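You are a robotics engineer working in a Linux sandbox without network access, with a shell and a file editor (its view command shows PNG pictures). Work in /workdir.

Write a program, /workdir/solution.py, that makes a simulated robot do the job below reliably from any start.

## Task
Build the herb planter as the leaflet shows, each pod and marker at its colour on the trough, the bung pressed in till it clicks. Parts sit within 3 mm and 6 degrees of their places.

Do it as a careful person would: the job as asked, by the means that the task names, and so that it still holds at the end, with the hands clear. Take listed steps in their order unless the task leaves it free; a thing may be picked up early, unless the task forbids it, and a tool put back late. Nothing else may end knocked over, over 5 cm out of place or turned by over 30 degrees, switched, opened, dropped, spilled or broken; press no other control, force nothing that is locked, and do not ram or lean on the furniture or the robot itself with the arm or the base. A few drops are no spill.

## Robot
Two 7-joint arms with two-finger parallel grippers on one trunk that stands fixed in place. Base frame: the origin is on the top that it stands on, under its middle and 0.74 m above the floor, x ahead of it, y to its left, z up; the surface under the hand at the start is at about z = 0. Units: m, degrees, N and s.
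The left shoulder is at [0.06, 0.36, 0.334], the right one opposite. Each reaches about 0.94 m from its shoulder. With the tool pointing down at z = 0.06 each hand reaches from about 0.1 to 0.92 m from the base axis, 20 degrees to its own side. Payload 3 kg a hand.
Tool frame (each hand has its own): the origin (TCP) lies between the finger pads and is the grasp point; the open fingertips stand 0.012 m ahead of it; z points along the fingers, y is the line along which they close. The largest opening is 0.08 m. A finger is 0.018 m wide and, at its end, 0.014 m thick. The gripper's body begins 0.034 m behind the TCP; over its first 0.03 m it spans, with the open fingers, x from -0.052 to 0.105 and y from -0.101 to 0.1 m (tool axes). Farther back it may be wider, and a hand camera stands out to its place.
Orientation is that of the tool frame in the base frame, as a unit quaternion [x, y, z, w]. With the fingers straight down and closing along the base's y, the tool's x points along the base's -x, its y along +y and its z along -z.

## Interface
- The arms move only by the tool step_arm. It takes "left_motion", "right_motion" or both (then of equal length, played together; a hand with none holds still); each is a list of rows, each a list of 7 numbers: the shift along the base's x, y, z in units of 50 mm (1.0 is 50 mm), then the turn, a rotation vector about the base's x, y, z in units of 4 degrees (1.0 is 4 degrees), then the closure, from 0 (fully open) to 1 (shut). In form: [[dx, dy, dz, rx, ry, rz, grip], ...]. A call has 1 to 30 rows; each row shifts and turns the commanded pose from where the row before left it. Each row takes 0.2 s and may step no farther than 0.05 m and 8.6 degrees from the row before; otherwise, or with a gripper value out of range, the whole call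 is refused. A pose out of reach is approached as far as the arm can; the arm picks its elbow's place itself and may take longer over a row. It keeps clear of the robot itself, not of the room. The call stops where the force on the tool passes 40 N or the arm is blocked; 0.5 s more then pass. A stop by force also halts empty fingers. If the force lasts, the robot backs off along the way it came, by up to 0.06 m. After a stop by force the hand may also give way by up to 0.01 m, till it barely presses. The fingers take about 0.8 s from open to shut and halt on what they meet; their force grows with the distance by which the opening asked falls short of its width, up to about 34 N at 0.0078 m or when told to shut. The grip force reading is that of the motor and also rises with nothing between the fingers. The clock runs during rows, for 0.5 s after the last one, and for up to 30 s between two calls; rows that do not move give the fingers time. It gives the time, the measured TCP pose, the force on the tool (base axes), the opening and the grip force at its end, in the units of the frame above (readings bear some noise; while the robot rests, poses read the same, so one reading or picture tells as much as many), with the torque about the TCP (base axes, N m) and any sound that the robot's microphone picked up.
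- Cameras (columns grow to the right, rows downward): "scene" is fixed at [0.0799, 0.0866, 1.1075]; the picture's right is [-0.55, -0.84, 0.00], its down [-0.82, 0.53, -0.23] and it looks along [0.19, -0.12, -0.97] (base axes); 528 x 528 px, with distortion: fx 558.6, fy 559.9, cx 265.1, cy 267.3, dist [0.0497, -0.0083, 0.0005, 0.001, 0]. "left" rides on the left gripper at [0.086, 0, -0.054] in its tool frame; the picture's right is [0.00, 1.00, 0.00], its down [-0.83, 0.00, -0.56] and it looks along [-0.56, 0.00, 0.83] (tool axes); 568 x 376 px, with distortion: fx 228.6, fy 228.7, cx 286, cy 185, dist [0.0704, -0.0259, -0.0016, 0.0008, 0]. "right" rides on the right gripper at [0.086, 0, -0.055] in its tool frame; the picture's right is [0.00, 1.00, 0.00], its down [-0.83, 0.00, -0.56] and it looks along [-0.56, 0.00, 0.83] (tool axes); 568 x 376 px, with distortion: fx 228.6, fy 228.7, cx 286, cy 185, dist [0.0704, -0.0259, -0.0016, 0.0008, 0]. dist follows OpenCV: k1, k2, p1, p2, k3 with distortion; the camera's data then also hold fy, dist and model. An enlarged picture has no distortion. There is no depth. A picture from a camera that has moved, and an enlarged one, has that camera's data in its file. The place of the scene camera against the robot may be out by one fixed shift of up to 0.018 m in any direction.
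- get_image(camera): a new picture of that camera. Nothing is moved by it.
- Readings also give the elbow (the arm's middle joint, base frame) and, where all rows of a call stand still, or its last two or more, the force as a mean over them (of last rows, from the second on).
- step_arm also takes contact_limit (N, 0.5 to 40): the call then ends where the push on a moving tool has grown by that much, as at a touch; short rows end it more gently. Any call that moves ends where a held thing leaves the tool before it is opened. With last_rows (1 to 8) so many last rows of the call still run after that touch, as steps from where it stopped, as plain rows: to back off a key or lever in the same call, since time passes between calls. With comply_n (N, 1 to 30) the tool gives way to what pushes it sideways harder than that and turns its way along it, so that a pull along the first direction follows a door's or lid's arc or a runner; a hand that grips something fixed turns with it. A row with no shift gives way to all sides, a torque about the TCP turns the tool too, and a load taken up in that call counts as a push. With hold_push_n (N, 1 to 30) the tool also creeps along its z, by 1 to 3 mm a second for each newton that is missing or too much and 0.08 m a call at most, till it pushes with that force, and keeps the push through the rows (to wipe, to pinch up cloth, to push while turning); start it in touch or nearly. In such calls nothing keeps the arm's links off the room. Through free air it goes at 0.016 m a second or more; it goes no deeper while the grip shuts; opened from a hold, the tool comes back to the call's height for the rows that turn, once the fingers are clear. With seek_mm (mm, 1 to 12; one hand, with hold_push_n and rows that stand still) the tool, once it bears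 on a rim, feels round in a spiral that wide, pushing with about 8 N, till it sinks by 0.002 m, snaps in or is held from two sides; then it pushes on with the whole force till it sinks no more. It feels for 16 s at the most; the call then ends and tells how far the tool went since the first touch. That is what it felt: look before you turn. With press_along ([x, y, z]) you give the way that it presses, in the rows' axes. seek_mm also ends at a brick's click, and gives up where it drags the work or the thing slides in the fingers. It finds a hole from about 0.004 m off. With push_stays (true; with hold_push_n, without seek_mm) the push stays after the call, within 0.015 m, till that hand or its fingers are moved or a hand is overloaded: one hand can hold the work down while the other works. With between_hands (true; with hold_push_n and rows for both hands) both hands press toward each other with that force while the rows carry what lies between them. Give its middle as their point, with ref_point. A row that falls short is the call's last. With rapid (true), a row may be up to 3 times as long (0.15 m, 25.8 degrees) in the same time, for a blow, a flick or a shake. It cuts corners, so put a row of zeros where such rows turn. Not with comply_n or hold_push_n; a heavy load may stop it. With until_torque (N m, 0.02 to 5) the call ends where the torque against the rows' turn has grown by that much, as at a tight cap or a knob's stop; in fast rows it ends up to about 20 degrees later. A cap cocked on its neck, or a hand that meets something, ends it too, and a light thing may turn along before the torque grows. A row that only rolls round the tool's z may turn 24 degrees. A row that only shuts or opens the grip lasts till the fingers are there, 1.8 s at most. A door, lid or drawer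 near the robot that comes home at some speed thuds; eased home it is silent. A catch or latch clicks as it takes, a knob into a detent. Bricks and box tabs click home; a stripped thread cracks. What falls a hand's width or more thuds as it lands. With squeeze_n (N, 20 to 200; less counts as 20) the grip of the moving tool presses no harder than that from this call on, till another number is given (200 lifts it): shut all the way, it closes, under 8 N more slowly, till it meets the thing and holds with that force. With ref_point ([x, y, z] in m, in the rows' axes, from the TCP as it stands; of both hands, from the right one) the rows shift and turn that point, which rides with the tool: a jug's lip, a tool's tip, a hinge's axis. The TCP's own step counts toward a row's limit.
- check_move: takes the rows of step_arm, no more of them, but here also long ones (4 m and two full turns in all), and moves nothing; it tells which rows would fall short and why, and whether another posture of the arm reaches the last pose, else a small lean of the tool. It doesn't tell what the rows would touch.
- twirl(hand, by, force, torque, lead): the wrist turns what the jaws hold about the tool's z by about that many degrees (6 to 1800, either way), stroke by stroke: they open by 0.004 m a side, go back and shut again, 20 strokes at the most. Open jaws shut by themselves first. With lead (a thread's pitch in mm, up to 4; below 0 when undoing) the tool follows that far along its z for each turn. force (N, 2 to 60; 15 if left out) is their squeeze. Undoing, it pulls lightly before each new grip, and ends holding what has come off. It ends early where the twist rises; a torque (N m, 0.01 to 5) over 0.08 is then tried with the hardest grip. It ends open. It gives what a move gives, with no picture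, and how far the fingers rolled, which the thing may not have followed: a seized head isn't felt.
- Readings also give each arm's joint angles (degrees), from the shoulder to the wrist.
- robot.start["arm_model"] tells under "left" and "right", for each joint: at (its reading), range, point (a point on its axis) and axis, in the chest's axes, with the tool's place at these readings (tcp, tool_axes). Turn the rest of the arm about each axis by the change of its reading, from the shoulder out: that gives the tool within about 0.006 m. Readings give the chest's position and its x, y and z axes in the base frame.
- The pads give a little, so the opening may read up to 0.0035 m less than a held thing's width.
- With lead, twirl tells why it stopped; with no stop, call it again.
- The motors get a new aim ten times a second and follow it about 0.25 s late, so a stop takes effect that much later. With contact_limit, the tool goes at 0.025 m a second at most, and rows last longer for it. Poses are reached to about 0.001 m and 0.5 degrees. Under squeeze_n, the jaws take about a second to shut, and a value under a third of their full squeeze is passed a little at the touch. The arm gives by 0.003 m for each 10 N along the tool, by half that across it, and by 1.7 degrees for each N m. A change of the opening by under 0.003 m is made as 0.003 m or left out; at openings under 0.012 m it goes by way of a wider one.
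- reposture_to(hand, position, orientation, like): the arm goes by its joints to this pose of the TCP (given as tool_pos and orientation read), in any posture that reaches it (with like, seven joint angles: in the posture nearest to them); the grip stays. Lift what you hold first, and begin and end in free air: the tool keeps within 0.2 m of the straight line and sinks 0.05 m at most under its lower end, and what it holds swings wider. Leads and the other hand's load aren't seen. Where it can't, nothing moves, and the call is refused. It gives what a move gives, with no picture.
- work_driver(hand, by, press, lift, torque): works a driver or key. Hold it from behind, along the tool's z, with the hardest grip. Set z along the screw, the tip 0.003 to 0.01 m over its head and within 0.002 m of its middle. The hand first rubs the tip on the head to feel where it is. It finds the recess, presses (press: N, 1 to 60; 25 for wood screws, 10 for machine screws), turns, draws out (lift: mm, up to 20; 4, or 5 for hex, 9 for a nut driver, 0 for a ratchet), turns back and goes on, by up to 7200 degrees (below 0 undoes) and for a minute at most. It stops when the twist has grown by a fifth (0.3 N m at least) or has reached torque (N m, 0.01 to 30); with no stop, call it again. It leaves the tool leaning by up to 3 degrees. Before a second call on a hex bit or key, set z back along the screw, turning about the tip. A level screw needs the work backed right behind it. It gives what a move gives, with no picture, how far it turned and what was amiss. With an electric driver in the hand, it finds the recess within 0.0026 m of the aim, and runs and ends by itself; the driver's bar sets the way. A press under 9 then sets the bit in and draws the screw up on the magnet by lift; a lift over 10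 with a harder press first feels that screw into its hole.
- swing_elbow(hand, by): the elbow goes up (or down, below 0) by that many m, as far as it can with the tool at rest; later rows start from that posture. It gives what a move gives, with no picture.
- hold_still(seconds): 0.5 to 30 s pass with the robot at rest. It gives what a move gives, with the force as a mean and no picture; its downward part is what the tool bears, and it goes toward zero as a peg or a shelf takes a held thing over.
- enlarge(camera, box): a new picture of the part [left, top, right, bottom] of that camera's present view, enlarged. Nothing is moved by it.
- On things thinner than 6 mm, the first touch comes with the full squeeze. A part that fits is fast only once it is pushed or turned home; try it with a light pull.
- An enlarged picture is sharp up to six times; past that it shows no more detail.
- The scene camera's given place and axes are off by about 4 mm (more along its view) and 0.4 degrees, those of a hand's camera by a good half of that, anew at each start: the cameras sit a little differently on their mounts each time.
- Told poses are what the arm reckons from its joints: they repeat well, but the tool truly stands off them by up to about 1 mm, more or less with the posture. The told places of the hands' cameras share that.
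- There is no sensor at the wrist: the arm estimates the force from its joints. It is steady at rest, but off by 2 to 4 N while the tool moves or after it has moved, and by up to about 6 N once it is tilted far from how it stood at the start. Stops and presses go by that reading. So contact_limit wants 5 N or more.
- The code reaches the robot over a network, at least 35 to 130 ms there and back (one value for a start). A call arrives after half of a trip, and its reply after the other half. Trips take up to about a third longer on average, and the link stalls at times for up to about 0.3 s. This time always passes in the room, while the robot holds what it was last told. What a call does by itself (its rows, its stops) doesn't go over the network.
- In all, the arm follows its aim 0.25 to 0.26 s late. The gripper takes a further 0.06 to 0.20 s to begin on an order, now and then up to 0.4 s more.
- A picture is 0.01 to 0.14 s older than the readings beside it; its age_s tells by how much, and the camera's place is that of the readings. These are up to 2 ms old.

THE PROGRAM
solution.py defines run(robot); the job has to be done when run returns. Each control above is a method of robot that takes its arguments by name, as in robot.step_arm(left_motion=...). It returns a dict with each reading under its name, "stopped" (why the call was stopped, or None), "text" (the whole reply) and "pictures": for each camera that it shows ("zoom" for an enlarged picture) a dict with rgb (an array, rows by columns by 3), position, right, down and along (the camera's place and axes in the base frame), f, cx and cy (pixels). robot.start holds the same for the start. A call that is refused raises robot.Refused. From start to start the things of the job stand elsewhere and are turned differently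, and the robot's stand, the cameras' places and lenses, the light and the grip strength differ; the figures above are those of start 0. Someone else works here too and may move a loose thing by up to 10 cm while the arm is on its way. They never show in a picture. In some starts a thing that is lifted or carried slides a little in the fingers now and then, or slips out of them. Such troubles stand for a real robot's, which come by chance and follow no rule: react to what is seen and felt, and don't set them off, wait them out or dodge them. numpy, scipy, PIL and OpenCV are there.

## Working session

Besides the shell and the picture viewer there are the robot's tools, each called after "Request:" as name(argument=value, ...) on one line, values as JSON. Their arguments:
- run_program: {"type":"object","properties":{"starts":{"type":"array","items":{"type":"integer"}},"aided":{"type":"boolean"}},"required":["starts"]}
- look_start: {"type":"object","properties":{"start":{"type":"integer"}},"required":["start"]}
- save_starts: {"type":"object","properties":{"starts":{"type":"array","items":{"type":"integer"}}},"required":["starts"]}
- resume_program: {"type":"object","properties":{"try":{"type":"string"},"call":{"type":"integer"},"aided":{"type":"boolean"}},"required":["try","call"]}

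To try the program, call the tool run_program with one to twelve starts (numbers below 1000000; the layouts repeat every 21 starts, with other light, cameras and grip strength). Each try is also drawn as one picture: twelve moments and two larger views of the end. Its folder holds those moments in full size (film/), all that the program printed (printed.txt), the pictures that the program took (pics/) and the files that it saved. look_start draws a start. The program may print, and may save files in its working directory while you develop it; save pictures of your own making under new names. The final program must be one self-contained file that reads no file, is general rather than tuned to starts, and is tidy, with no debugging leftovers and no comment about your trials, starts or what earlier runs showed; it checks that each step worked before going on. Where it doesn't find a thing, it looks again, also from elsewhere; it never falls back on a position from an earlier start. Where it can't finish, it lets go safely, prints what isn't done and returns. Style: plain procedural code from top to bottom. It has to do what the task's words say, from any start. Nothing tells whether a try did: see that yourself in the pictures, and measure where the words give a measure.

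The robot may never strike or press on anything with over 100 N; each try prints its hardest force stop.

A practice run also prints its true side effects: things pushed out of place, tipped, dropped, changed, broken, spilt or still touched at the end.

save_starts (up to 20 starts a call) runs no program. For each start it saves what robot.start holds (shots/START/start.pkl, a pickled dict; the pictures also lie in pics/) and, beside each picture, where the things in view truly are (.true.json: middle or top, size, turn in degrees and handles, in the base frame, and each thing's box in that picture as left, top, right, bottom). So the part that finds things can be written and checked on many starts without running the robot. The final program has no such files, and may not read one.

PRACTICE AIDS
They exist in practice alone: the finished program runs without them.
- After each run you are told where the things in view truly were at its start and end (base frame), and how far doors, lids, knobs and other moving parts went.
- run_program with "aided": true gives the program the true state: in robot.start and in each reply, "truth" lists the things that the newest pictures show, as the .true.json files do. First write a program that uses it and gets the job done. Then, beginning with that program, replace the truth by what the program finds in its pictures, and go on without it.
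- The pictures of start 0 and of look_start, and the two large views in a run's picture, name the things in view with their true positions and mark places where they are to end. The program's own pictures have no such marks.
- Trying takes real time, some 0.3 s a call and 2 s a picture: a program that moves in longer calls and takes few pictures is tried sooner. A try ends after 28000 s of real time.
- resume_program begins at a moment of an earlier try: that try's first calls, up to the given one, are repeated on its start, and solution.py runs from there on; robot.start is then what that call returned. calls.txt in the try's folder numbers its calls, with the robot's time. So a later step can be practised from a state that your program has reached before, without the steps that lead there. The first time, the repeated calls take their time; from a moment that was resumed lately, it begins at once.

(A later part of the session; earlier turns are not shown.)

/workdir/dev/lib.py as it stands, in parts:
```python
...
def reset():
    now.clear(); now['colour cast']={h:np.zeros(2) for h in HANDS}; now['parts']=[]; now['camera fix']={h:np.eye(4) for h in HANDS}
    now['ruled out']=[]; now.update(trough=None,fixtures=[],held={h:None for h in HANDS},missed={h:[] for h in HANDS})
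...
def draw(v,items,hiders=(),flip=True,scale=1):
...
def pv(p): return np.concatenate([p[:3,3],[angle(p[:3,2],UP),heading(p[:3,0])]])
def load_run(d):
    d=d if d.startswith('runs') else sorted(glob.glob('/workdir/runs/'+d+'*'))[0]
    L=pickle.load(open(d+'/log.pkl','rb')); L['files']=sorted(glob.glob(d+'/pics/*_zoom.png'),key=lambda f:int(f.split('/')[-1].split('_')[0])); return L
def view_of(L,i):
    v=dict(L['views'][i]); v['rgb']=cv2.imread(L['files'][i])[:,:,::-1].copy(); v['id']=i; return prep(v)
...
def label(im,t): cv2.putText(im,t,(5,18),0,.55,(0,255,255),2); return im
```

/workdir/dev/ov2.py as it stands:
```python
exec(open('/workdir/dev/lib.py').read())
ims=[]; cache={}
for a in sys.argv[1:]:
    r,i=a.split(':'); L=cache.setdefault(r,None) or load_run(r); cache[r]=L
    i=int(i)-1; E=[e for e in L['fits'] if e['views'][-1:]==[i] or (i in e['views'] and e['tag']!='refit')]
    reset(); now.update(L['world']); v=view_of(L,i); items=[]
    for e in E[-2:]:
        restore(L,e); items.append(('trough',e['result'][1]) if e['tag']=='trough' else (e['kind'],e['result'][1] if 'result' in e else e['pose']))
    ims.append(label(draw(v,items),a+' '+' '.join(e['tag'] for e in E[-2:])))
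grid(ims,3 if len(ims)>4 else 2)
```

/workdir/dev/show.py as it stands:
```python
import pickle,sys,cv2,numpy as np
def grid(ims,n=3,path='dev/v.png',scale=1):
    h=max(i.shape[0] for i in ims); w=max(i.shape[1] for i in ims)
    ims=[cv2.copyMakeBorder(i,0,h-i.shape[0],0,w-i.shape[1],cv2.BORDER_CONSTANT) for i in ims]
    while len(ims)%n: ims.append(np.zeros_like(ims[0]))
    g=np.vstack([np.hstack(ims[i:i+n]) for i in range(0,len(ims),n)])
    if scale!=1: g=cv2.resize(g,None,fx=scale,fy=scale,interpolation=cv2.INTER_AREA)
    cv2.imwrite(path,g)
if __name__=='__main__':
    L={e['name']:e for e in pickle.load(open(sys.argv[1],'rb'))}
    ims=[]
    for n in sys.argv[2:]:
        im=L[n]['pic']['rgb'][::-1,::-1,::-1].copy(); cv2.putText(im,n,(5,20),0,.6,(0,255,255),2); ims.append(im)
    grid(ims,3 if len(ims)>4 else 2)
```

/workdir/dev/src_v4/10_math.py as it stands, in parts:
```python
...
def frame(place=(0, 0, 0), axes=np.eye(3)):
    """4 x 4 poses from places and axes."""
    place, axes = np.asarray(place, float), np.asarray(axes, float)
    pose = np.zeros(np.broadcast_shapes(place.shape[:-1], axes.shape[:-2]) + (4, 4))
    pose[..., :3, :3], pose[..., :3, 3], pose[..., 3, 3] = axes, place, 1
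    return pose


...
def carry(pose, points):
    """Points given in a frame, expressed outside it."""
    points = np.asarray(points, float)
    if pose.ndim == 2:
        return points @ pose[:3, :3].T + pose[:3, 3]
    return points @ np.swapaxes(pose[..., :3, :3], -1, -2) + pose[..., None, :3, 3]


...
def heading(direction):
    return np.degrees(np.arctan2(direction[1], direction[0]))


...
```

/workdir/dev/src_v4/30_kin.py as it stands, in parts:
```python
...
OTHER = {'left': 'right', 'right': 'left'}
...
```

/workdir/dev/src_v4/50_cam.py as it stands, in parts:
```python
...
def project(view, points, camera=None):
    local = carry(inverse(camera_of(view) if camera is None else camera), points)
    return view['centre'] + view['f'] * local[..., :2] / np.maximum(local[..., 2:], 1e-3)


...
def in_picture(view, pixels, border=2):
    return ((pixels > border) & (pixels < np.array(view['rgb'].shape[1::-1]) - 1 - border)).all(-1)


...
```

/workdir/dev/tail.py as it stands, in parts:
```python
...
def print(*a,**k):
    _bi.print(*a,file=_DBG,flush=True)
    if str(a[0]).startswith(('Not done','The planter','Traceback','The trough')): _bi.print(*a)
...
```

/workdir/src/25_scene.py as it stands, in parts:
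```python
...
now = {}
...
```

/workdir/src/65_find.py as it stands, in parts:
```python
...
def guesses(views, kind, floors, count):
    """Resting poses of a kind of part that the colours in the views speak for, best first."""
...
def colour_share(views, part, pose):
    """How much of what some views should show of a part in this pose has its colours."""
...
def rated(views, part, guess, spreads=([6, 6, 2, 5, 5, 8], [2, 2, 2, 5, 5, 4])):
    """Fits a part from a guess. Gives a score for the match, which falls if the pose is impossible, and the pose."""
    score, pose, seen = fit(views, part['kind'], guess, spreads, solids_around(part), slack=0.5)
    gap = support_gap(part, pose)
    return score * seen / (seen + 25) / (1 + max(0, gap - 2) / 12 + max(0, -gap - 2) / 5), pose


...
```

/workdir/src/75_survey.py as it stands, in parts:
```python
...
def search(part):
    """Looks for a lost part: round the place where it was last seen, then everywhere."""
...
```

```bash
cd /workdir; export OMP_NUM_THREADS=1 OPENBLAS_NUM_THREADS=1; sed -n 1,18p runs/033_start30/debug.txt | cut -c1-200; sed -n 42,50p runs/033_start30/debug.txt | cut -c1-200; cat > dev/s7.py <<'E'
exec(open('/workdir/dev/lib.py').read())
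L=load_run(sys.argv[1]); E=L['events']
for i in [k for k,e in enumerate(E) if 'passed its limit' in e[1]]:
  h='left' if '(left hand)' in E[i][1] else 'right'
  for e in E[i-3:i+2]:
    print(' | '.join(l[:130].replace(h+'_','') for l in e[1].splitlines() if not l.startswith((OTHER[h],'chest')) and 'elbow' not in l and 'allow' not in l and 'joint' not in l))
  print()
E
python3 dev/s7.py 033_start30; grep -n " 1[45][0-9]\.[0-9]" runs/033_start30/calls.txt | head -20 | cut -c1-200;  python3 dev/ov2.py 033_start30:25 033_start30:26 033_start30:27 033_start30:28 033_start30:29 033_start30:30
```

```text
[  43  16] survey ['green', 'purple', 'yellow'] [ 363.02 -175.46   -1.05    0.01  -89.15] {'left': array([-0.02,  0.  ]), 'right': array([-0.02, -0.03])} {'left': array([ 1.4 ,  1.04, -1.86, -0.28,  0
    plate 0.60 | basket 0.37 | basket 0.36 | basket 0.46 t79 | green pod 0.51 | purple pod 0.45 | yellow pod 0.54 t85 | dome 0.56 | dome 0.55 | dome 0.43 | green marker 0.62 | purple marker 0.58 | yel
[  43  16] == plate: left cost 10 lean 0 yaw -179 at [ 249. -177.    9.    0.   91.]  (0s)
[  86  17]    refit 0.77 (was 0.60) [-0.03  0.46 -0.72] tilt 0.0 free 0.77/0.0
[  91  18]    refit 0.78 (was 0.60) [-0.02 -0.02 -0.13] tilt 0.0 free 0.78/0.2
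[  98  18]    held 23.0 [ 0.    0.2  -0.68 -0.04 -0.   -0.27]
[ 100  20]    in hand 0.59 bottom [-1.46  0.4  -0.02] top [-1.4   0.37 -0.02] turn [-0.12 -0.24 -0.52] 
[ 100  20]    trough 0.59 [-0.27 -0.03 -0.75  0.01]
[ 104  22]    in hand 0.69 bottom [ 0.32 -0.21 -0.21] top [ 0.25 -0.18 -0.21] turn [0.11 0.26 0.15] 
[ 104  22]    trough 0.63 [-0.1  -0.03  0.    0.02]
[ 106  24]    in hand 0.68 bottom [ 0.05  0.04 -0.04] top [ 0.05  0.05 -0.04] turn [ 0.02 -0.01  0.01] 
[ 106  24]    trough 0.59 [ 0.11  0.24  0.07 -0.02]
[ 110  24]      stopped: stopped in row 11 (left hand): touch 
[ 110  24]    sink left 5.3 F [1.8 1.9 2.1] off [ 0.29 -1.01] at [ 1.05  8.19 71.38] open 23.0
[ 112  24]    push moved [ 0.2 -0.5 -4. ] F [1.3 3.  7. ]
[ 113  24]      stopped: stopped in row 4 (left hand): touch 
[ 113  24]    sink left 1.2 F [1.7 1.7 2.9] off [-0.2  0.5] at [ 1.24  8.32 67.74] open 23.0
[ 117  25]    trough 0.60 [ 0.04 -0.11 -0.06 -0.01]
[ 171  34]    push moved [-2.4 -1.  -5. ] F [ 0.3  1.  -0.2]
[ 172  34]    sink left -1.2 F [-0.8  0.3  1.6] off [0.1 0.1] at [ 0.31  6.03 64.44] open 23.4
[ 176  35]    trough 0.65 [-0.71 -0.51 -0.75 -0.01]
[ 176  35]    confirm 0.75 [ 0.12  0.35 -0.28 -0.01 -0.1  -0.06] 
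[ 176  35] == basket: right cost 2 lean 0 yaw -32 at [ 456. -408.   10.    0.  103.]  (0s)
[ 181  36]    refit 0.44 (was 0.37) [-0.23 -1.58 -1.24] tilt 0.0 free 0.44/1.1
[ 186  37]    refit 0.48 (was 0.37) [-0.52  0.1  -0.42] tilt 0.0 free 0.48/0.6
[ 194  37]    held 51.2 [ 0.29 -0.02 -0.38 -0.02  0.15 -0.26]
[ 196  39]    in hand 0.40 bottom [-0.09  1.43  0.11] top [0.11 1.49 0.11] turn [ 0.07 -0.21 -0.01] 
t: 145.1 | tool_pos: [0.3701, -0.1459, 0.1207] | orientation: [1.0, 0.009, -0.003, 0.016] | contact_force: [-0.1, 0.4, 0.4] | mean force: [-0.19, 0.53, 0.5] | moment: [-0.17, 0.19, -0.07] | opening: 0.0326 | gripper_force: 0.0
t: 147.4 | tool_pos: [0.3678, -0.1467, 0.1029] | orientation: [1.0, 0.009, 0.005, 0.014] | contact_force: [-0.3, 0.6, 1.2] | mean force: [-0.26, 0.67, 1.04] | moment: [-0.22, 0.3, -0.04] | opening: 0.0326 | gripper_force: 0.0
t: 150.4 | tool_pos: [0.3679, -0.1477, 0.0794] | orientation: [1.0, 0.009, 0.005, 0.014] | contact_force: [-0.1, -0.6, -0.4] | moment: [-0.04, 0.17, 0.07] | opening: 0.0326 | gripper_force: 0.0
t: 151.8 | tool_pos: [0.3692, -0.1473, 0.0811] | orientation: [1.0, 0.009, 0.002, 0.01] | contact_force: [0.2, 0.3, 1.3] | mean force: [-2.66, -4.96, 23.31] | moment: [-0.06, 0.1, -0.03] | opening: 0.0234 | gripper_force: 27.1 | stops so far: 1, the hardest at 443 N | stopped in row 4 (right hand): the force on the tool passed its limit at 443 N (the readings are from after the stop); the command
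t: 153.6 | tool_pos: [0.3688, -0.1476, 0.1208] | orientation: [1.0, 0.009, 0.002, 0.01] | contact_force: [-0.6, 0.0, -1.5] | moment: [-0.2, 0.11, -0.22] | opening: 0.0234 | gripper_force: 27.0 | stops so far: 1, the hardest at 443 N

t: 677.0 | tool_pos: [0.2875, -0.5252, 0.1641] | orientation: [0.948, -0.289, -0.126, -0.039] | contact_force: [0.8, -0.3, -0.3] | moment: [-0.02, 0.13, -0.07] | opening: 0.025 | gripper_force: 0.1 | stops so far: 1, the hardest at 443 N
t: 677.7 | tool_pos: [0.2882, -0.5252, 0.1642] | orientation: [0.948, -0.289, -0.126, -0.038] | contact_force: [0.9, -0.3, -0.4] | mean force: [0.92, -0.32, -0.22] | moment: [-0.02, 0.14, -0.06] | opening: 0.025 | gripper_force: 0.1 | stops so far: 1, the hardest at 443 N
t: 684.9 | tool_pos: [0.285, -0.5259, 0.0865] | orientation: [0.948, -0.289, -0.126, -0.038] | contact_force: [0.8, 0.1, 1.5] | mean force: [0.77, 0.28, 1.59] | moment: [-0.3, 0.13, -0.12] | opening: 0.025 | gripper_force: 0.0 | stops so far: 1, the hardest at 443 N
t: 688.0 | tool_pos: [0.2844, -0.5262, 0.0633] | orientation: [0.948, -0.289, -0.126, -0.038] | contact_force: [-0.6, -0.5, 1.9] | moment: [-0.1, 0.09, -0.07] | opening: 0.025 | gripper_force: 0.1 | stops so far: 2, the hardest at 443 N | stopped in row 11 (right hand): the force on the tool passed its limit at 40 N (the readings are from after the stop); the command
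t: 690.4 | tool_pos: [0.2844, -0.5261, 0.0634] | orientation: [0.948, -0.289, -0.125, -0.037] | contact_force: [0.3, -0.3, 1.7] | mean force: [0.02, -0.38, 1.81] | moment: [-0.17, 0.14, -0.12] | opening: 0.015 | gripper_force: 18.2 | stops so far: 2, the hardest at 443 N

75:75 140.1 s reposture_to
76:76 142.3 s reposture_to
77:77 144.4 s reposture_to
78:78 145.1 s step_arm
79:79 145.2 s enlarge
80:80 147.4 s step_arm
81:81 147.4 s enlarge
82:82 150.4 s step_arm
83:83 151.8 s step_arm
84:84 153.6 s step_arm
85:85 155.2 s reposture_to
86:86 156.0 s step_arm
87:87 156.0 s enlarge
88:88 156.1 s enlarge
89:89 159.7 s step_arm
90:90 159.7 s enlarge
91:91 159.8 s enlarge
```

View /workdir/dev/v.png

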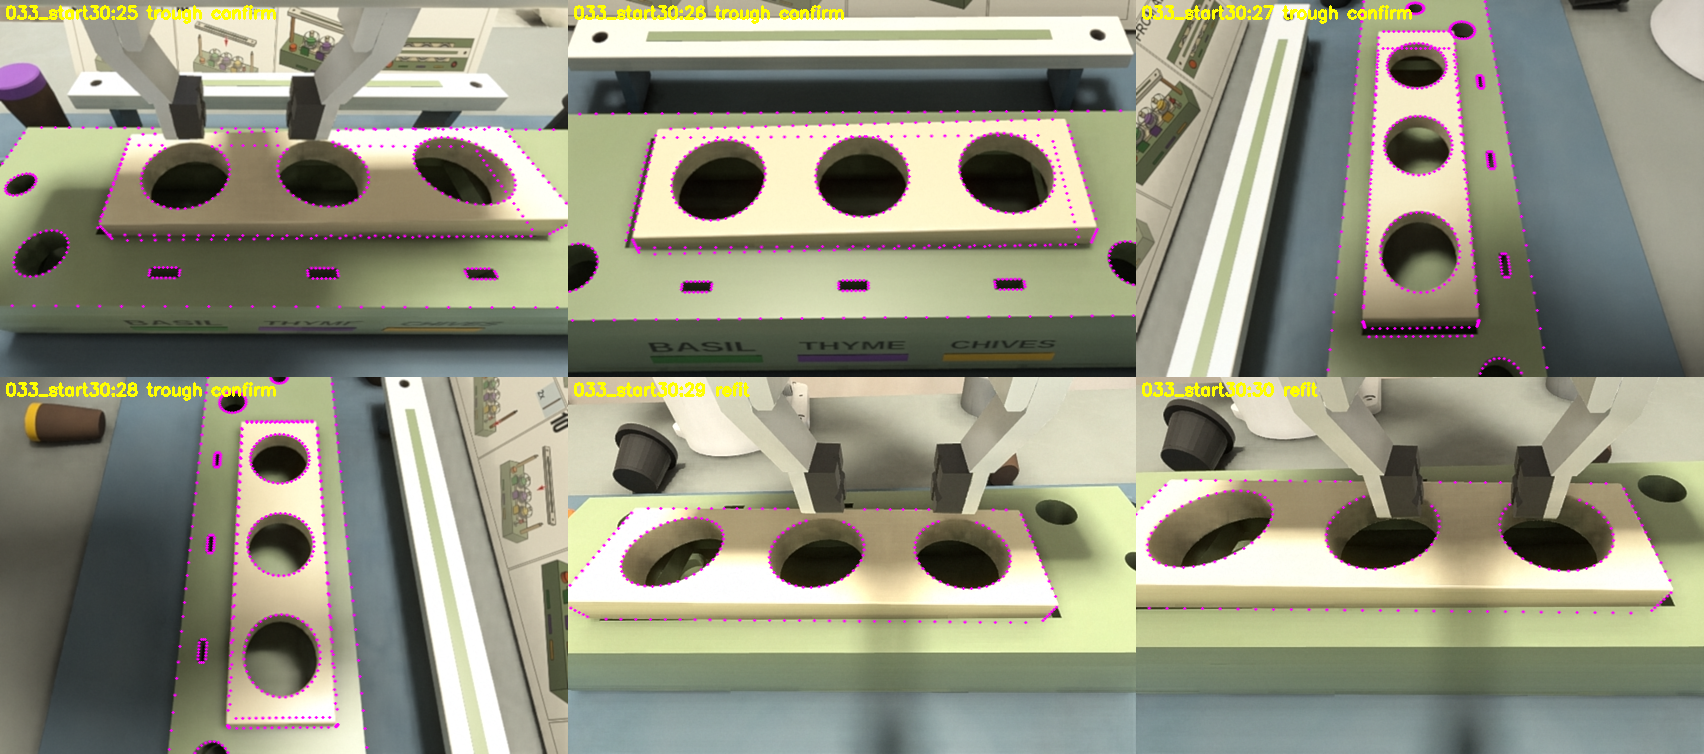

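```bash
cd /workdir; export OMP_NUM_THREADS=1 OPENBLAS_NUM_THREADS=1; cat > dev/p12.py <<'E'
exec(open('/workdir/dev/lib.py').read())
import re
for d in sys.argv[1:]:
    L=load_run(d); E=L['events']; dbg=open(glob.glob('runs/'+d+'*')[0]+'/debug.txt').read()
    h=re.search(r'== plate: (\w+)',dbg).group(1)
    t1=int(re.search(r'\[ *(\d+) +\d+\]    confirm',dbg).group(1)); print(d,h,re.search(r'confirm.*',dbg).group(0))
    for n,t,_ in E:
        T=float(re.search(r't: (.*)',t).group(1))
        if t1-int(os.environ.get('B',14))<T<t1+1:
            g=lambda k:np.array(eval(re.search(h+'_'+k+r': (.*)',t).group(1)))
            R=Rotation.from_quat(g('orientation')).as_matrix()
            print('  %.1f'%T,g('tool_pos')*1000,'tilt',np.degrees(R[:2,2]),'yaw %.2f'%heading(R[:,0]),'F',g('contact_force'),'M',g('moment'),g('opening')*1000,g('gripper_force'),'stop' if 'stopped' in t else '')
E
sed -i '1a import os' dev/p12.py; python3 dev/p12.py 033_start30 033_start37 033_start23 033_start28; for d in runs/03[123]*; do echo $d $(sed -n '/== plate/,/== basket/p' $d/debug.txt | grep "sink\|push moved\|confirm\|Setb" | sed 's/.*sink left \([-0-9.]*\).*at \[ *\([-0-9.]*\) *\([-0-9.]*\).*/L\1(\2,\3)/; s/.*push moved \(\[[^]]*\]\).*/P\1/; s/.*confirm [0-9.]* \(\[[^]]*\]\)/C\1/' ); done | cut -c6-230
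```

```text
033_start30 left confirm 0.73 [-5.11  0.1   2.59  0.25  1.75  0.02] OFF
  104.5 [ 368.4 -142.1   89.7] tilt [-0.34 -0.35] yaw -179.43 F [2.4 1.8 1.3] M [-0.25  0.37  0.14] 23.0 27.4 
  106.9 [ 368.3 -142.2   89.5] tilt [-0.    0.11] yaw -179.43 F [2.2 2.3 1. ] M [-0.28  0.49  0.08] 23.0 26.9 
  110.8 [ 369.2 -142.9   84.1] tilt [0. 0.] yaw -179.54 F [1.8 1.9 2.1] M [-0.16  0.26  0.06] 23.0 27.7 stop
  112.5 [ 369.4 -143.4   80.1] tilt [ 0.01 -1.03] yaw -179.43 F [1.3 3.  7. ] M [-1.19  0.28  0.03] 23.0 26.7 
  113.9 [ 369.2 -142.9   80. ] tilt [ 0.  -0.8] yaw -179.31 F [1.7 1.7 2.9] M [-0.54  0.31  0.02] 23.0 26.7 stop
  115.7 [ 369.2 -142.8   80. ] tilt [ 0.   -0.11] yaw -179.31 F [1.3 1.2 0.8] M [-0.16  0.2   0.2 ] 33.0 0.0 
  117.4 [ 369.  -142.6  120.1] tilt [ 0.   -0.11] yaw -179.31 F [ 2.2  1.7 -1. ] M [-0.24  0.36  0.04] 33.0 0.0 
033_start37 left confirm 0.80 [-6.94  0.5  -0.31 -0.3   0.08  0.03] OFF
  131.1 [ 355.4 -105.    80.3] tilt [-0.12 -0.34] yaw 178.05 F [-2.9  0.3  3. ] M [-0.02 -0.08  0.37] 23.0 32.7 
  132.7 [ 355.4 -105.1   80.2] tilt [-0.12 -0.23] yaw 178.05 F [-3.1  1.8  5.7] M [-0.16  0.08  0.27] 23.0 33.7 
  135.0 [ 355.5 -105.1   80.2] tilt [-0.12 -0.23] yaw 178.05 F [-1.1 -0.5 -0.1] M [ 0.13 -0.19 -0.14] 32.800000000000004 0.1 
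  136.9 [ 355.1 -105.   118.4] tilt [-0.12 -0.23] yaw 177.02 F [-1.4 -0.1 -0.3] M [ 0.11 -0.27 -0.06] 32.800000000000004 0.1 
033_start23 left confirm 0.78 [-0.33  0.13 -0.46 -0.35 -0.02 -0.17] 
  96.2 [ 250.3 -143.2  112.7] tilt [-0.01 -0.11] yaw 173.81 F [ 0.6 -0.6  0. ] M [0.06 0.12 0.18] 23.099999999999998 31.2 
  97.6 [ 364.8 -165.6  119.8] tilt [-0.11  0.  ] yaw 178.97 F [-0.1  0.7  0.3] M [-0.16 -0.04  0.15] 23.099999999999998 31.3 
  98.3 [ 364.6 -165.5  119.9] tilt [-0.11  0.  ] yaw 178.97 F [-0.2  0.2  0.4] M [-0.12 -0.05  0.14] 23.099999999999998 31.3 
  102.1 [ 369.8 -165.9   90.6] tilt [-0.11  0.  ] yaw 178.97 F [ 0.7 -1.1  1.8] M [0.13 0.06 0.15] 23.099999999999998 30.9 
  107.0 [ 369.5 -166.2   79. ] tilt [-0.23  0.  ] yaw 178.40 F [ 0.1 -1.   2.1] M [ 0.19 -0.04  0.24] 23.099999999999998 31.1 
  108.7 [ 369.5 -166.3   78.2] tilt [-0.23  0.  ] yaw 178.40 F [-0.6  0.3 -0.7] M [ 0.05 -0.1   0.21] 33.0 0.0 
  110.5 [ 369.2 -165.9  118.1] tilt [-0.23  0.  ] yaw 178.40 F [ 0.1  0.2 -1.8] M [ 0.08  0.07 -0.06] 33.0 0.1 
033_start28 left confirm 0.81 [-0.31  0.56 -0.47 -0.3   0.05 -0.  ] 
  106.8 [ 370.  -108.2   85.5] tilt [-0.12  0.69] yaw -179.66 F [0.5 0.  1.3] M [-0.04  0.3  -0.01] 22.700000000000003 39.7 stop
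  115.1 [ 368.8 -109.    80.8] tilt [-0.34 -0.11] yaw 179.77 F [-0.2  0.3  1.7] M [-0.05  0.4   0.02] 22.700000000000003 40.0 stop
  116.6 [ 368.9 -109.    80.8] tilt [-0.34 -0.11] yaw 179.77 F [-0.7  0.8  3.4] M [ 0.23  0.02 -0.09] 22.700000000000003 39.9 
  118.4 [ 368.9 -108.9   80.2] tilt [-0.34 -0.11] yaw 179.77 F [0.2 0.4 1. ] M [-0.11  0.25 -0.12] 32.800000000000004 0.1 
  120.1 [ 368.9 -109.5  120.4] tilt [-0.34 -0.11] yaw 179.77 F [ 0.6 -0.3 -0.9] M [-0.17  0.15 -0.19] 32.800000000000004 0.0 
031_start15 L5.3(0.13,8.25) P[ 0.2 -0.5 -6. ] L-0.7(0.71,8.45) C[-0.25 0.09 -0.5 -0.23 0.06 -0.1 ]
031_start16 L5.2(0.61,7.22) P[ 0.2 -0.1 -0.2] L5.1(0.7,7.33) P[ 1.5 0.4 -5.8] L-0.7(0.37,9.1) C[ 0.21 -0.57 -0.43 0.13 -0. 0.01]
031_start18 L-0.4(-0.01,8.18) C[ 0.31 0.3 -0.45 -0.21 0.02 -0.02]
031_start19 L-0.3(0.18,8.15) C[ 0.26 -0.06 -0.41 0.08 -0.04 -0.15]
031_start2 L5.3(-0.05,8.02) P[ 0.2 0. -0.2] L5.0(0.05,8.01) P[ 0.2 -0.1 -5.7] L-0.7(0.01,8.28) C[-0.43 -0.02 -0.45 -0.18 -0.02 0.06]
031_start7 L-0.2(0.08,8.59) C[ 0.36 -0.56 -0.45 0.16 -0.01 -0.01]
032_start21 L0.1(0.22,8.19) C[ 0.32 -0.53 -0.47 0.17 0.01 0.09]
032_start22 L5.3(0.23,8.22) P[ 0.3 -0.2 -5.7] L-0.6(0.52,8.58) C[-0.27 0. -0.44 -0.23 0.05 0.05]
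032_start24 L-0.5(0.22,8.08) C[-0.31 0.06 -0.44 -0.29 0.03 -0.01]
032_start25 Setback: the plate is not where it was. L5.8(-0.24,7.85) P[ 0.4 -0.7 -6.1] L-0.3(0.61,8.17) C[ 0.31 -0.44 -0.41 0.22 -0.05 -0.05]
032_start27 L-0.3(-0.03,8.19) C[-0.32 0.07 -0.45 -0.23 -0.01 0.06]
032_start29 L4.5(1.26,8.38) P[ 0.4 0.3 -0.8] L3.9(0.41,8.62) P[-5.5 2.6 -1.1] L2.9(-2.39,3.08) Setback: the plate stuck 3 mm short of its seat. L5.4(0.12,7.58) P[ 0.7 -0.1 -6. ] L-0.6(0.27,8.37) C[ 0.4 0.26 -0.44 0.21 -0.01 0
032_start30 L-0.4(0.4,7.85) C[ 0.24 -0.53 -0.44 0.33 -0.08 -0.03]
032_start32 L-0.2(-0.07,8.01) C[-0.26 0.25 -0.49 -0.25 0.05 -0.09]
032_start33 L1.3(0.11,7.56) C[-0.29 -0.03 -0.41 0.09 0.01 -0.04]
032_start35
032_start38 Setback: the plate is not where it was. L-0.1(-0.3,8.35) C[ 0.32 -0.35 -0.45 0.1 -0.02 -0.12]
032_start41 L4.9(0.47,8.44) P[ 0. -0.1 -0.3] L4.8(0.04,7.88) P[ 0.2 -0.3 -5.5] L-0.7(0.54,7.62) C[-0.34 -0.16 -0.37 0.05 0.03 -0.01]
033_start23 L-0.3(0.06,8.45) C[-0.33 0.13 -0.46 -0.35 -0.02 -0.17]
033_start24 L4.1(0.01,8.59) P[ 0. -0.3 -4.7] L-0.7(0.4,8.51) C[ 0.16 0.27 -0.43 -0.35 0.05 -0.15]
033_start26 L-0.4(0.6,8.66) C[ 0.37 -0.22 -0.46 -0.03 0. 0.05]
033_start28 L5.0(-0.66,8.54) P[-0.2 -0.3 -1.2] L4.0(-0.38,8.27) P[-1.2 -0.8 -4.7] L-0.7(0.64,6.78) C[-0.31 0.56 -0.47 -0.3 0.05 -0. ]
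033_start30 L5.3(1.05,8.19) P[ 0.2 -0.5 -4. ] L1.2(1.24,8.32) C[-5.11 0.1 2.59 0.25 1.75 0.02] OFF C[-5.07 -0.21 1.89 0.43 1.68 0.07] OFF C[-5.22 0.38 2.82 0.75 1.62 0.1 ] OFF C[-5.08 0.29 2.47 0.41 1.77 0.03] OFF Setback: th
033_start31 L5.1(0.1,8.16) P[ 0.6 -0.2 -5.8] L-0.9(0.36,8.53) C[-0.35 -0.41 -0.43 0.21 0.01 0.07]
033_start34 L5.8(0.24,7.74) P[ 0.4 0. -0.6] L5.1(0.21,8.36) P[ 0.4 0.3 -5.5] L-0.5(-0.06,9.1) C[ 0.31 0.05 -0.51 0.1 -0.05 -0.01]
033_start35 L5.3(0.17,7.73) P[ 0.5 -0.5 -0.5] L-0.4(0.67,8.35) C[-0.07 -0.24 -0.49 0.27 -0.05 0.2 ]
033_start36 L4.9(-0.21,7.97) P[ 0.5 -0.4 -0.6] L4.4(0.18,8.33) P[-0.8 0.1 -4.4] L-0.0(0.18,8.3) C[-0.4 -0.16 -0.48 0.23 -0.04 0.06]
033_start37 L5.8(0.03,8.26) P[ 0.3 -0.7 -0.6] L4.4(0.29,8.27) P[-3. 7. -5.4] L-1.1(-6.47,5.76) C[-6.94 0.5 -0.31 -0.3 0.08 0.03] OFF C[-0.37 0.75 -0.89 -0.36 0.02 0.01]
033_start39 L4.5(0.21,8.06) P[ 0.3 -0.3 -4.7] L-0.3(0.54,8.48) C[-0.41 0.27 -0.43 -0.23 0.01 0.04]
033_start40 L-0.5(0.06,8.38) C[-0.26 0.14 -0.45 -0.12 0.04 0.17]
```

```bash
cd /workdir; export OMP_NUM_THREADS=1 OPENBLAS_NUM_THREADS=1; sed -n 1,2p runs/033_start34/debug.txt | cut -c1-400; grep -B8 -A3 "would meet" runs/033_start34/debug.txt | cut -c1-200;  grep -B6 -A3 "joint 5" runs/033_start26/debug.txt | cut -c1-200; cat dev/s5.py; cat > dev/d1.py <<'E'
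exec(open('/workdir/dev/lib.py').read())
L=load_run(sys.argv[1]); reset(); now.update(pickle.loads(pickle.dumps(L['world']))); V=[view_of(L,i) for i in range(16)]
P=[p for p in now['parts'] if p['kind']=='dome']
for p in P: print(pv(p['pose']),p['score']); p['pose']=None
for p in now['parts']:
    if p['kind']=='basket': p['pose']=None
for s,t,g in guesses(V,'dome',(0,10),14):
    r=rated(V,P[0],g); print('%.2f'%s,t,pv(g).round(),'-> %.2f'%r[0],pv(r[1]).round(),'%.2f'%colour_share(V,P[0],r[1]))
r=rated(V,P[0],frame([float(x) for x in sys.argv[2:5]])); print('true',r[0],pv(r[1]),colour_share(V,P[0],r[1]))
ims=[]
for v in V:
    c=project(v,carry(r[1],[0,0,30]))
    if in_picture(v,c,10):
        im=draw(v,[('dome',r[1])],flip=False,scale=3); x,y=(c*3).astype(int); im=cv2.copyMakeBorder(im,200,200,200,200,0)[y:y+400,x:x+400]; ims.append(label(im.copy(),str(v['id'])))
grid(ims,4)
E
python3 dev/d1.py 033_start34 358 -481 10
```

```text
[ 139  22] survey ['green', 'purple', 'yellow'] [ 354.77 -123.51    1.23    0.1   -88.62] {'left': array([-0.01, -0.03]), 'right': array([-0.01, -0.06])} {'left': array([-0.9 ,  2.86,  2.41,  0.2 , -0.24,  0.09]), 'right': array([ 0.88,  2.44, -0.27,  0.09, -0.28, -0.31])}
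    plate 0.65 | basket 0.53 | basket 0.49 | basket 0.44 | green pod 0.53 | purple pod 0.50 | yellow pod 0.65 | dome 0.55 | dome 0.47 | dome 0.32 t97 | green marker 0.68 | purple marker 0.75 | yellow marker 0.58 | bung 0.55 | tube 0.59 | float 0.87 | post 0.88 | post 0.74 | bar 0.85
[ 464  77]    trough 0.76 [-0.02 -0.01 -0.02  0.05]
[ 471  77]      stopped: stopped in row 21 (right hand): touch 
[ 471  77]    sink left 0.6 F [ 0.2 -0.5 -0.3] off [0.37 0.47] at [-66.49   8.34  81.61] open 14.9
[ 474  78]    trough 0.66 [-0.06  0.09  0.1  -0.05]
[ 474  78]    confirm 0.62 [ 0.67  0.52  0.48  0.06 -0.21 -0.  ] 
[ 474  78] == dome: right cost 25 lean 7 yaw -74 at [ 237. -445.   11.    0.   76.]  (5s)
[ 487  79]    refit 0.48 (was 0.47) [-0.94  0.45  0.23] tilt 0.0 free 0.48/0.2
[ 492  80]    refit 0.50 (was 0.47) [-0.12  0.13 -0.37] tilt 0.0 free 0.46/0.4
[ 500  80]      stopped: None {'right hand out of reach, approached as far as the arm can': "row 8 (row 8: the arm would meet the robot's body; short by 0.014 m and 0.0 degrees)"}
[ 500  80]    held 14.9 [ 0.74 -0.07  0.24 -0.08 -0.    0.07]
[ 500  80]    reposture False [ 25. -14.  -8. 161.  74.  10.  46.] [ 30. -15. -35. 168. 143. -27. 103.]
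[ 502  80]    reposture False [ 25. -14.  -8. 161.  74.  10.  46.] [ 25. -14. -20. 165. 107.  -8.  76.]
[ 488  88]    sink left 0.5 F [-0.6 -2.6  4.3] off [0.29 0.45] at [-0.37  8.33 81.49] open 14.8
[ 491  89]    trough 0.83 [-0.16 -0.02 -0.1   0.01]
[ 491  89]    confirm 0.66 [ 0.17  0.07  0.54  0.17 -0.06 -0.  ] 
[ 491  89] == dome: right cost 25 lean 9 yaw 65 at [ 221. -514.    2.    7.  -55.]  (5s)
[ 504  90]    refit 0.60 (was 0.46) [1.4  3.78 3.49] tilt 11.3 free 0.60/11.9
[ 509  91]    refit 0.59 (was 0.46) [-0.03 -0.05 -0.35] tilt 11.4 free 0.59/11.6
[ 516  91]      stopped: None {'right hand out of reach, approached as far as the arm can': 'row 6 (row 6: joint 5 at its end (1 is at the shoulder); short by 0.012 m and 0.0 degrees)'}
[ 516  91]    held 15.2 [-0.27  0.04 -0.26  0.05 -0.05 -0.17]
[ 516  91]    reposture False [ -43.   -5.   40.  156.   86.   18. -130.] [-105.    1.   68.  160.  165.  -17.  -87.]
[ 516  91]    reposture False [ -74.   -2.   54.  158.  125.    1. -109.] [-105.    1.   68.  160.  165.  -17.  -87.]
exec(open('/workdir/dev/lib.py').read())
import re,os
for d in sys.argv[1:]:
    L=load_run(d); f=d+'/debug.txt' if os.path.exists(d+'/debug.txt') else d+'/printed.txt'
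    n=int(re.search(r'\[ *\d+ +(\d+)\] survey',open(f).read()).group(1))
    reset(); now.update(pickle.loads(pickle.dumps(L['world']))); now['ruled out']=[]
    old=[(p['kind'],p['pose']) for p in now['parts']]
    for p in now['parts']: p['pose']=None
    views=[view_of(L,i) for i in range(n)]; t0=time.process_time()
    locate_lost(views,(0,MAT_TOP)); msg=[]
    for p in now['parts']:
        if p['pose'] is None: msg.append(p['kind']+' LOST'); continue
        e=min([(np.linalg.norm(carry(p['pose'],middle_of(k))-carry(o,middle_of(k))),abs(tilt_of(o)-tilt_of(p['pose']))) for k,o in old if k==p['kind'] and o is not None]+[(999,0)])
        if e[0]>3 or e[1]>5: msg.append('%s off %.0f %.0f (%.2f) %s'%(p['kind'],*e,p['score'],pv(p['pose']).round()))
    # confirm events
    for e in L['fits']:
        if e['tag']=='confirm':
            v,part=restore(L,e); part['seat']=part['seat'] or None
            if not part['seat']: continue
            s,pose=seated_pose(v,part); ok=s>LIKELY and sits_at(part['seat'],pose)
            was=e['result'][0]>LIKELY and sits_at(part['seat'],e['result'][1])
            if ok!=was or not ok: msg.append('confirm %s pic %d %s was %s %.2f %s'%(part['kind'],e['views'][-1]+1,ok,was,s,(pose-part['pose'])[:3,3].round(1)))
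            if ok:
                now['trough']=e['state']['trough']; p0=part['pose']; part['pose']=shifted(p0,-7*UP); s,pose=seated_pose(v,part)
                if abs((pose-p0)[2,3])>3.5 and s>LIKELY: msg.append('blind '+part['kind'])
    print(d,n,'%.0fs'%(time.process_time()-t0),msg,flush=True)
[ 458.2  -506.94   11.64    0.06  149.13] 0.5531475244713072
[ 236.79 -445.47   11.15    0.05   75.55] 0.4656251114100047
[596.15  83.95  40.51  97.37 -97.43] 0.3157402200619127
0.73 0 [ 237. -446.   10.    0.    0.] -> 0.47 [ 236. -446.   12.    2.   -0.] 0.88
0.72 0 [ 459. -509.   10.    0.    0.] -> 0.55 [ 458. -507.   12.    1.   -0.] 0.87
0.65 90 [ 232. -262.   30.   90. -170.] -> 0.07 [ 252. -252.   28.   90. -143.] 0.99
0.65 90 [ 601.  -23.   40.   90. -102.] -> 0.00 [ 601.  -26.   38.   96. -108.] 0.00
0.64 90 [504.  85.  40.  90.  95.] -> 0.10 [510.  86.  38.  95.  95.] 0.00
0.64 90 [213. -41.  30.  90.  95.] -> 0.07 [213. -32.  30.  97.  87.] 0.95
0.63 90 [ 231. -249.   30.   90.  136.] -> 0.07 [ 228. -245.   26.   91.  132.] 0.98
0.63 90 [ 226.  -82.   30.   90. -170.] -> 0.09 [ 228.  -82.   31.   99. -166.] 0.99
0.63 90 [ 206. -122.   30.   90.  163.] -> 0.07 [ 219. -121.   27.   95. -180.] 0.82
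0.61 90 [ 206. -185.   30.   90.  163.] -> 0.07 [ 222. -182.   28.   95. -178.] 0.76
0.61 90 [ 186. -452.   40.   90.   95.] -> 0.11 [ 191. -453.   39.   86.   97.] 0.74
0.61 90 [510. -50.  30.  90.  95.] -> 0.11 [514. -39.  34. 102. 100.] 0.00
0.61 90 [279. -65.  30.  90. -21.] -> 0.08 [266. -59.  34. 100.  -7.] 0.97
0.60 90 [ 229. -217.   30.   90. -170.] -> 0.08 [ 229. -215.   29.   98. -169.] 0.99
true 0.49132500027997833 [ 357.89 -480.57   12.17    1.16   -0.  ] 0.61822385
```

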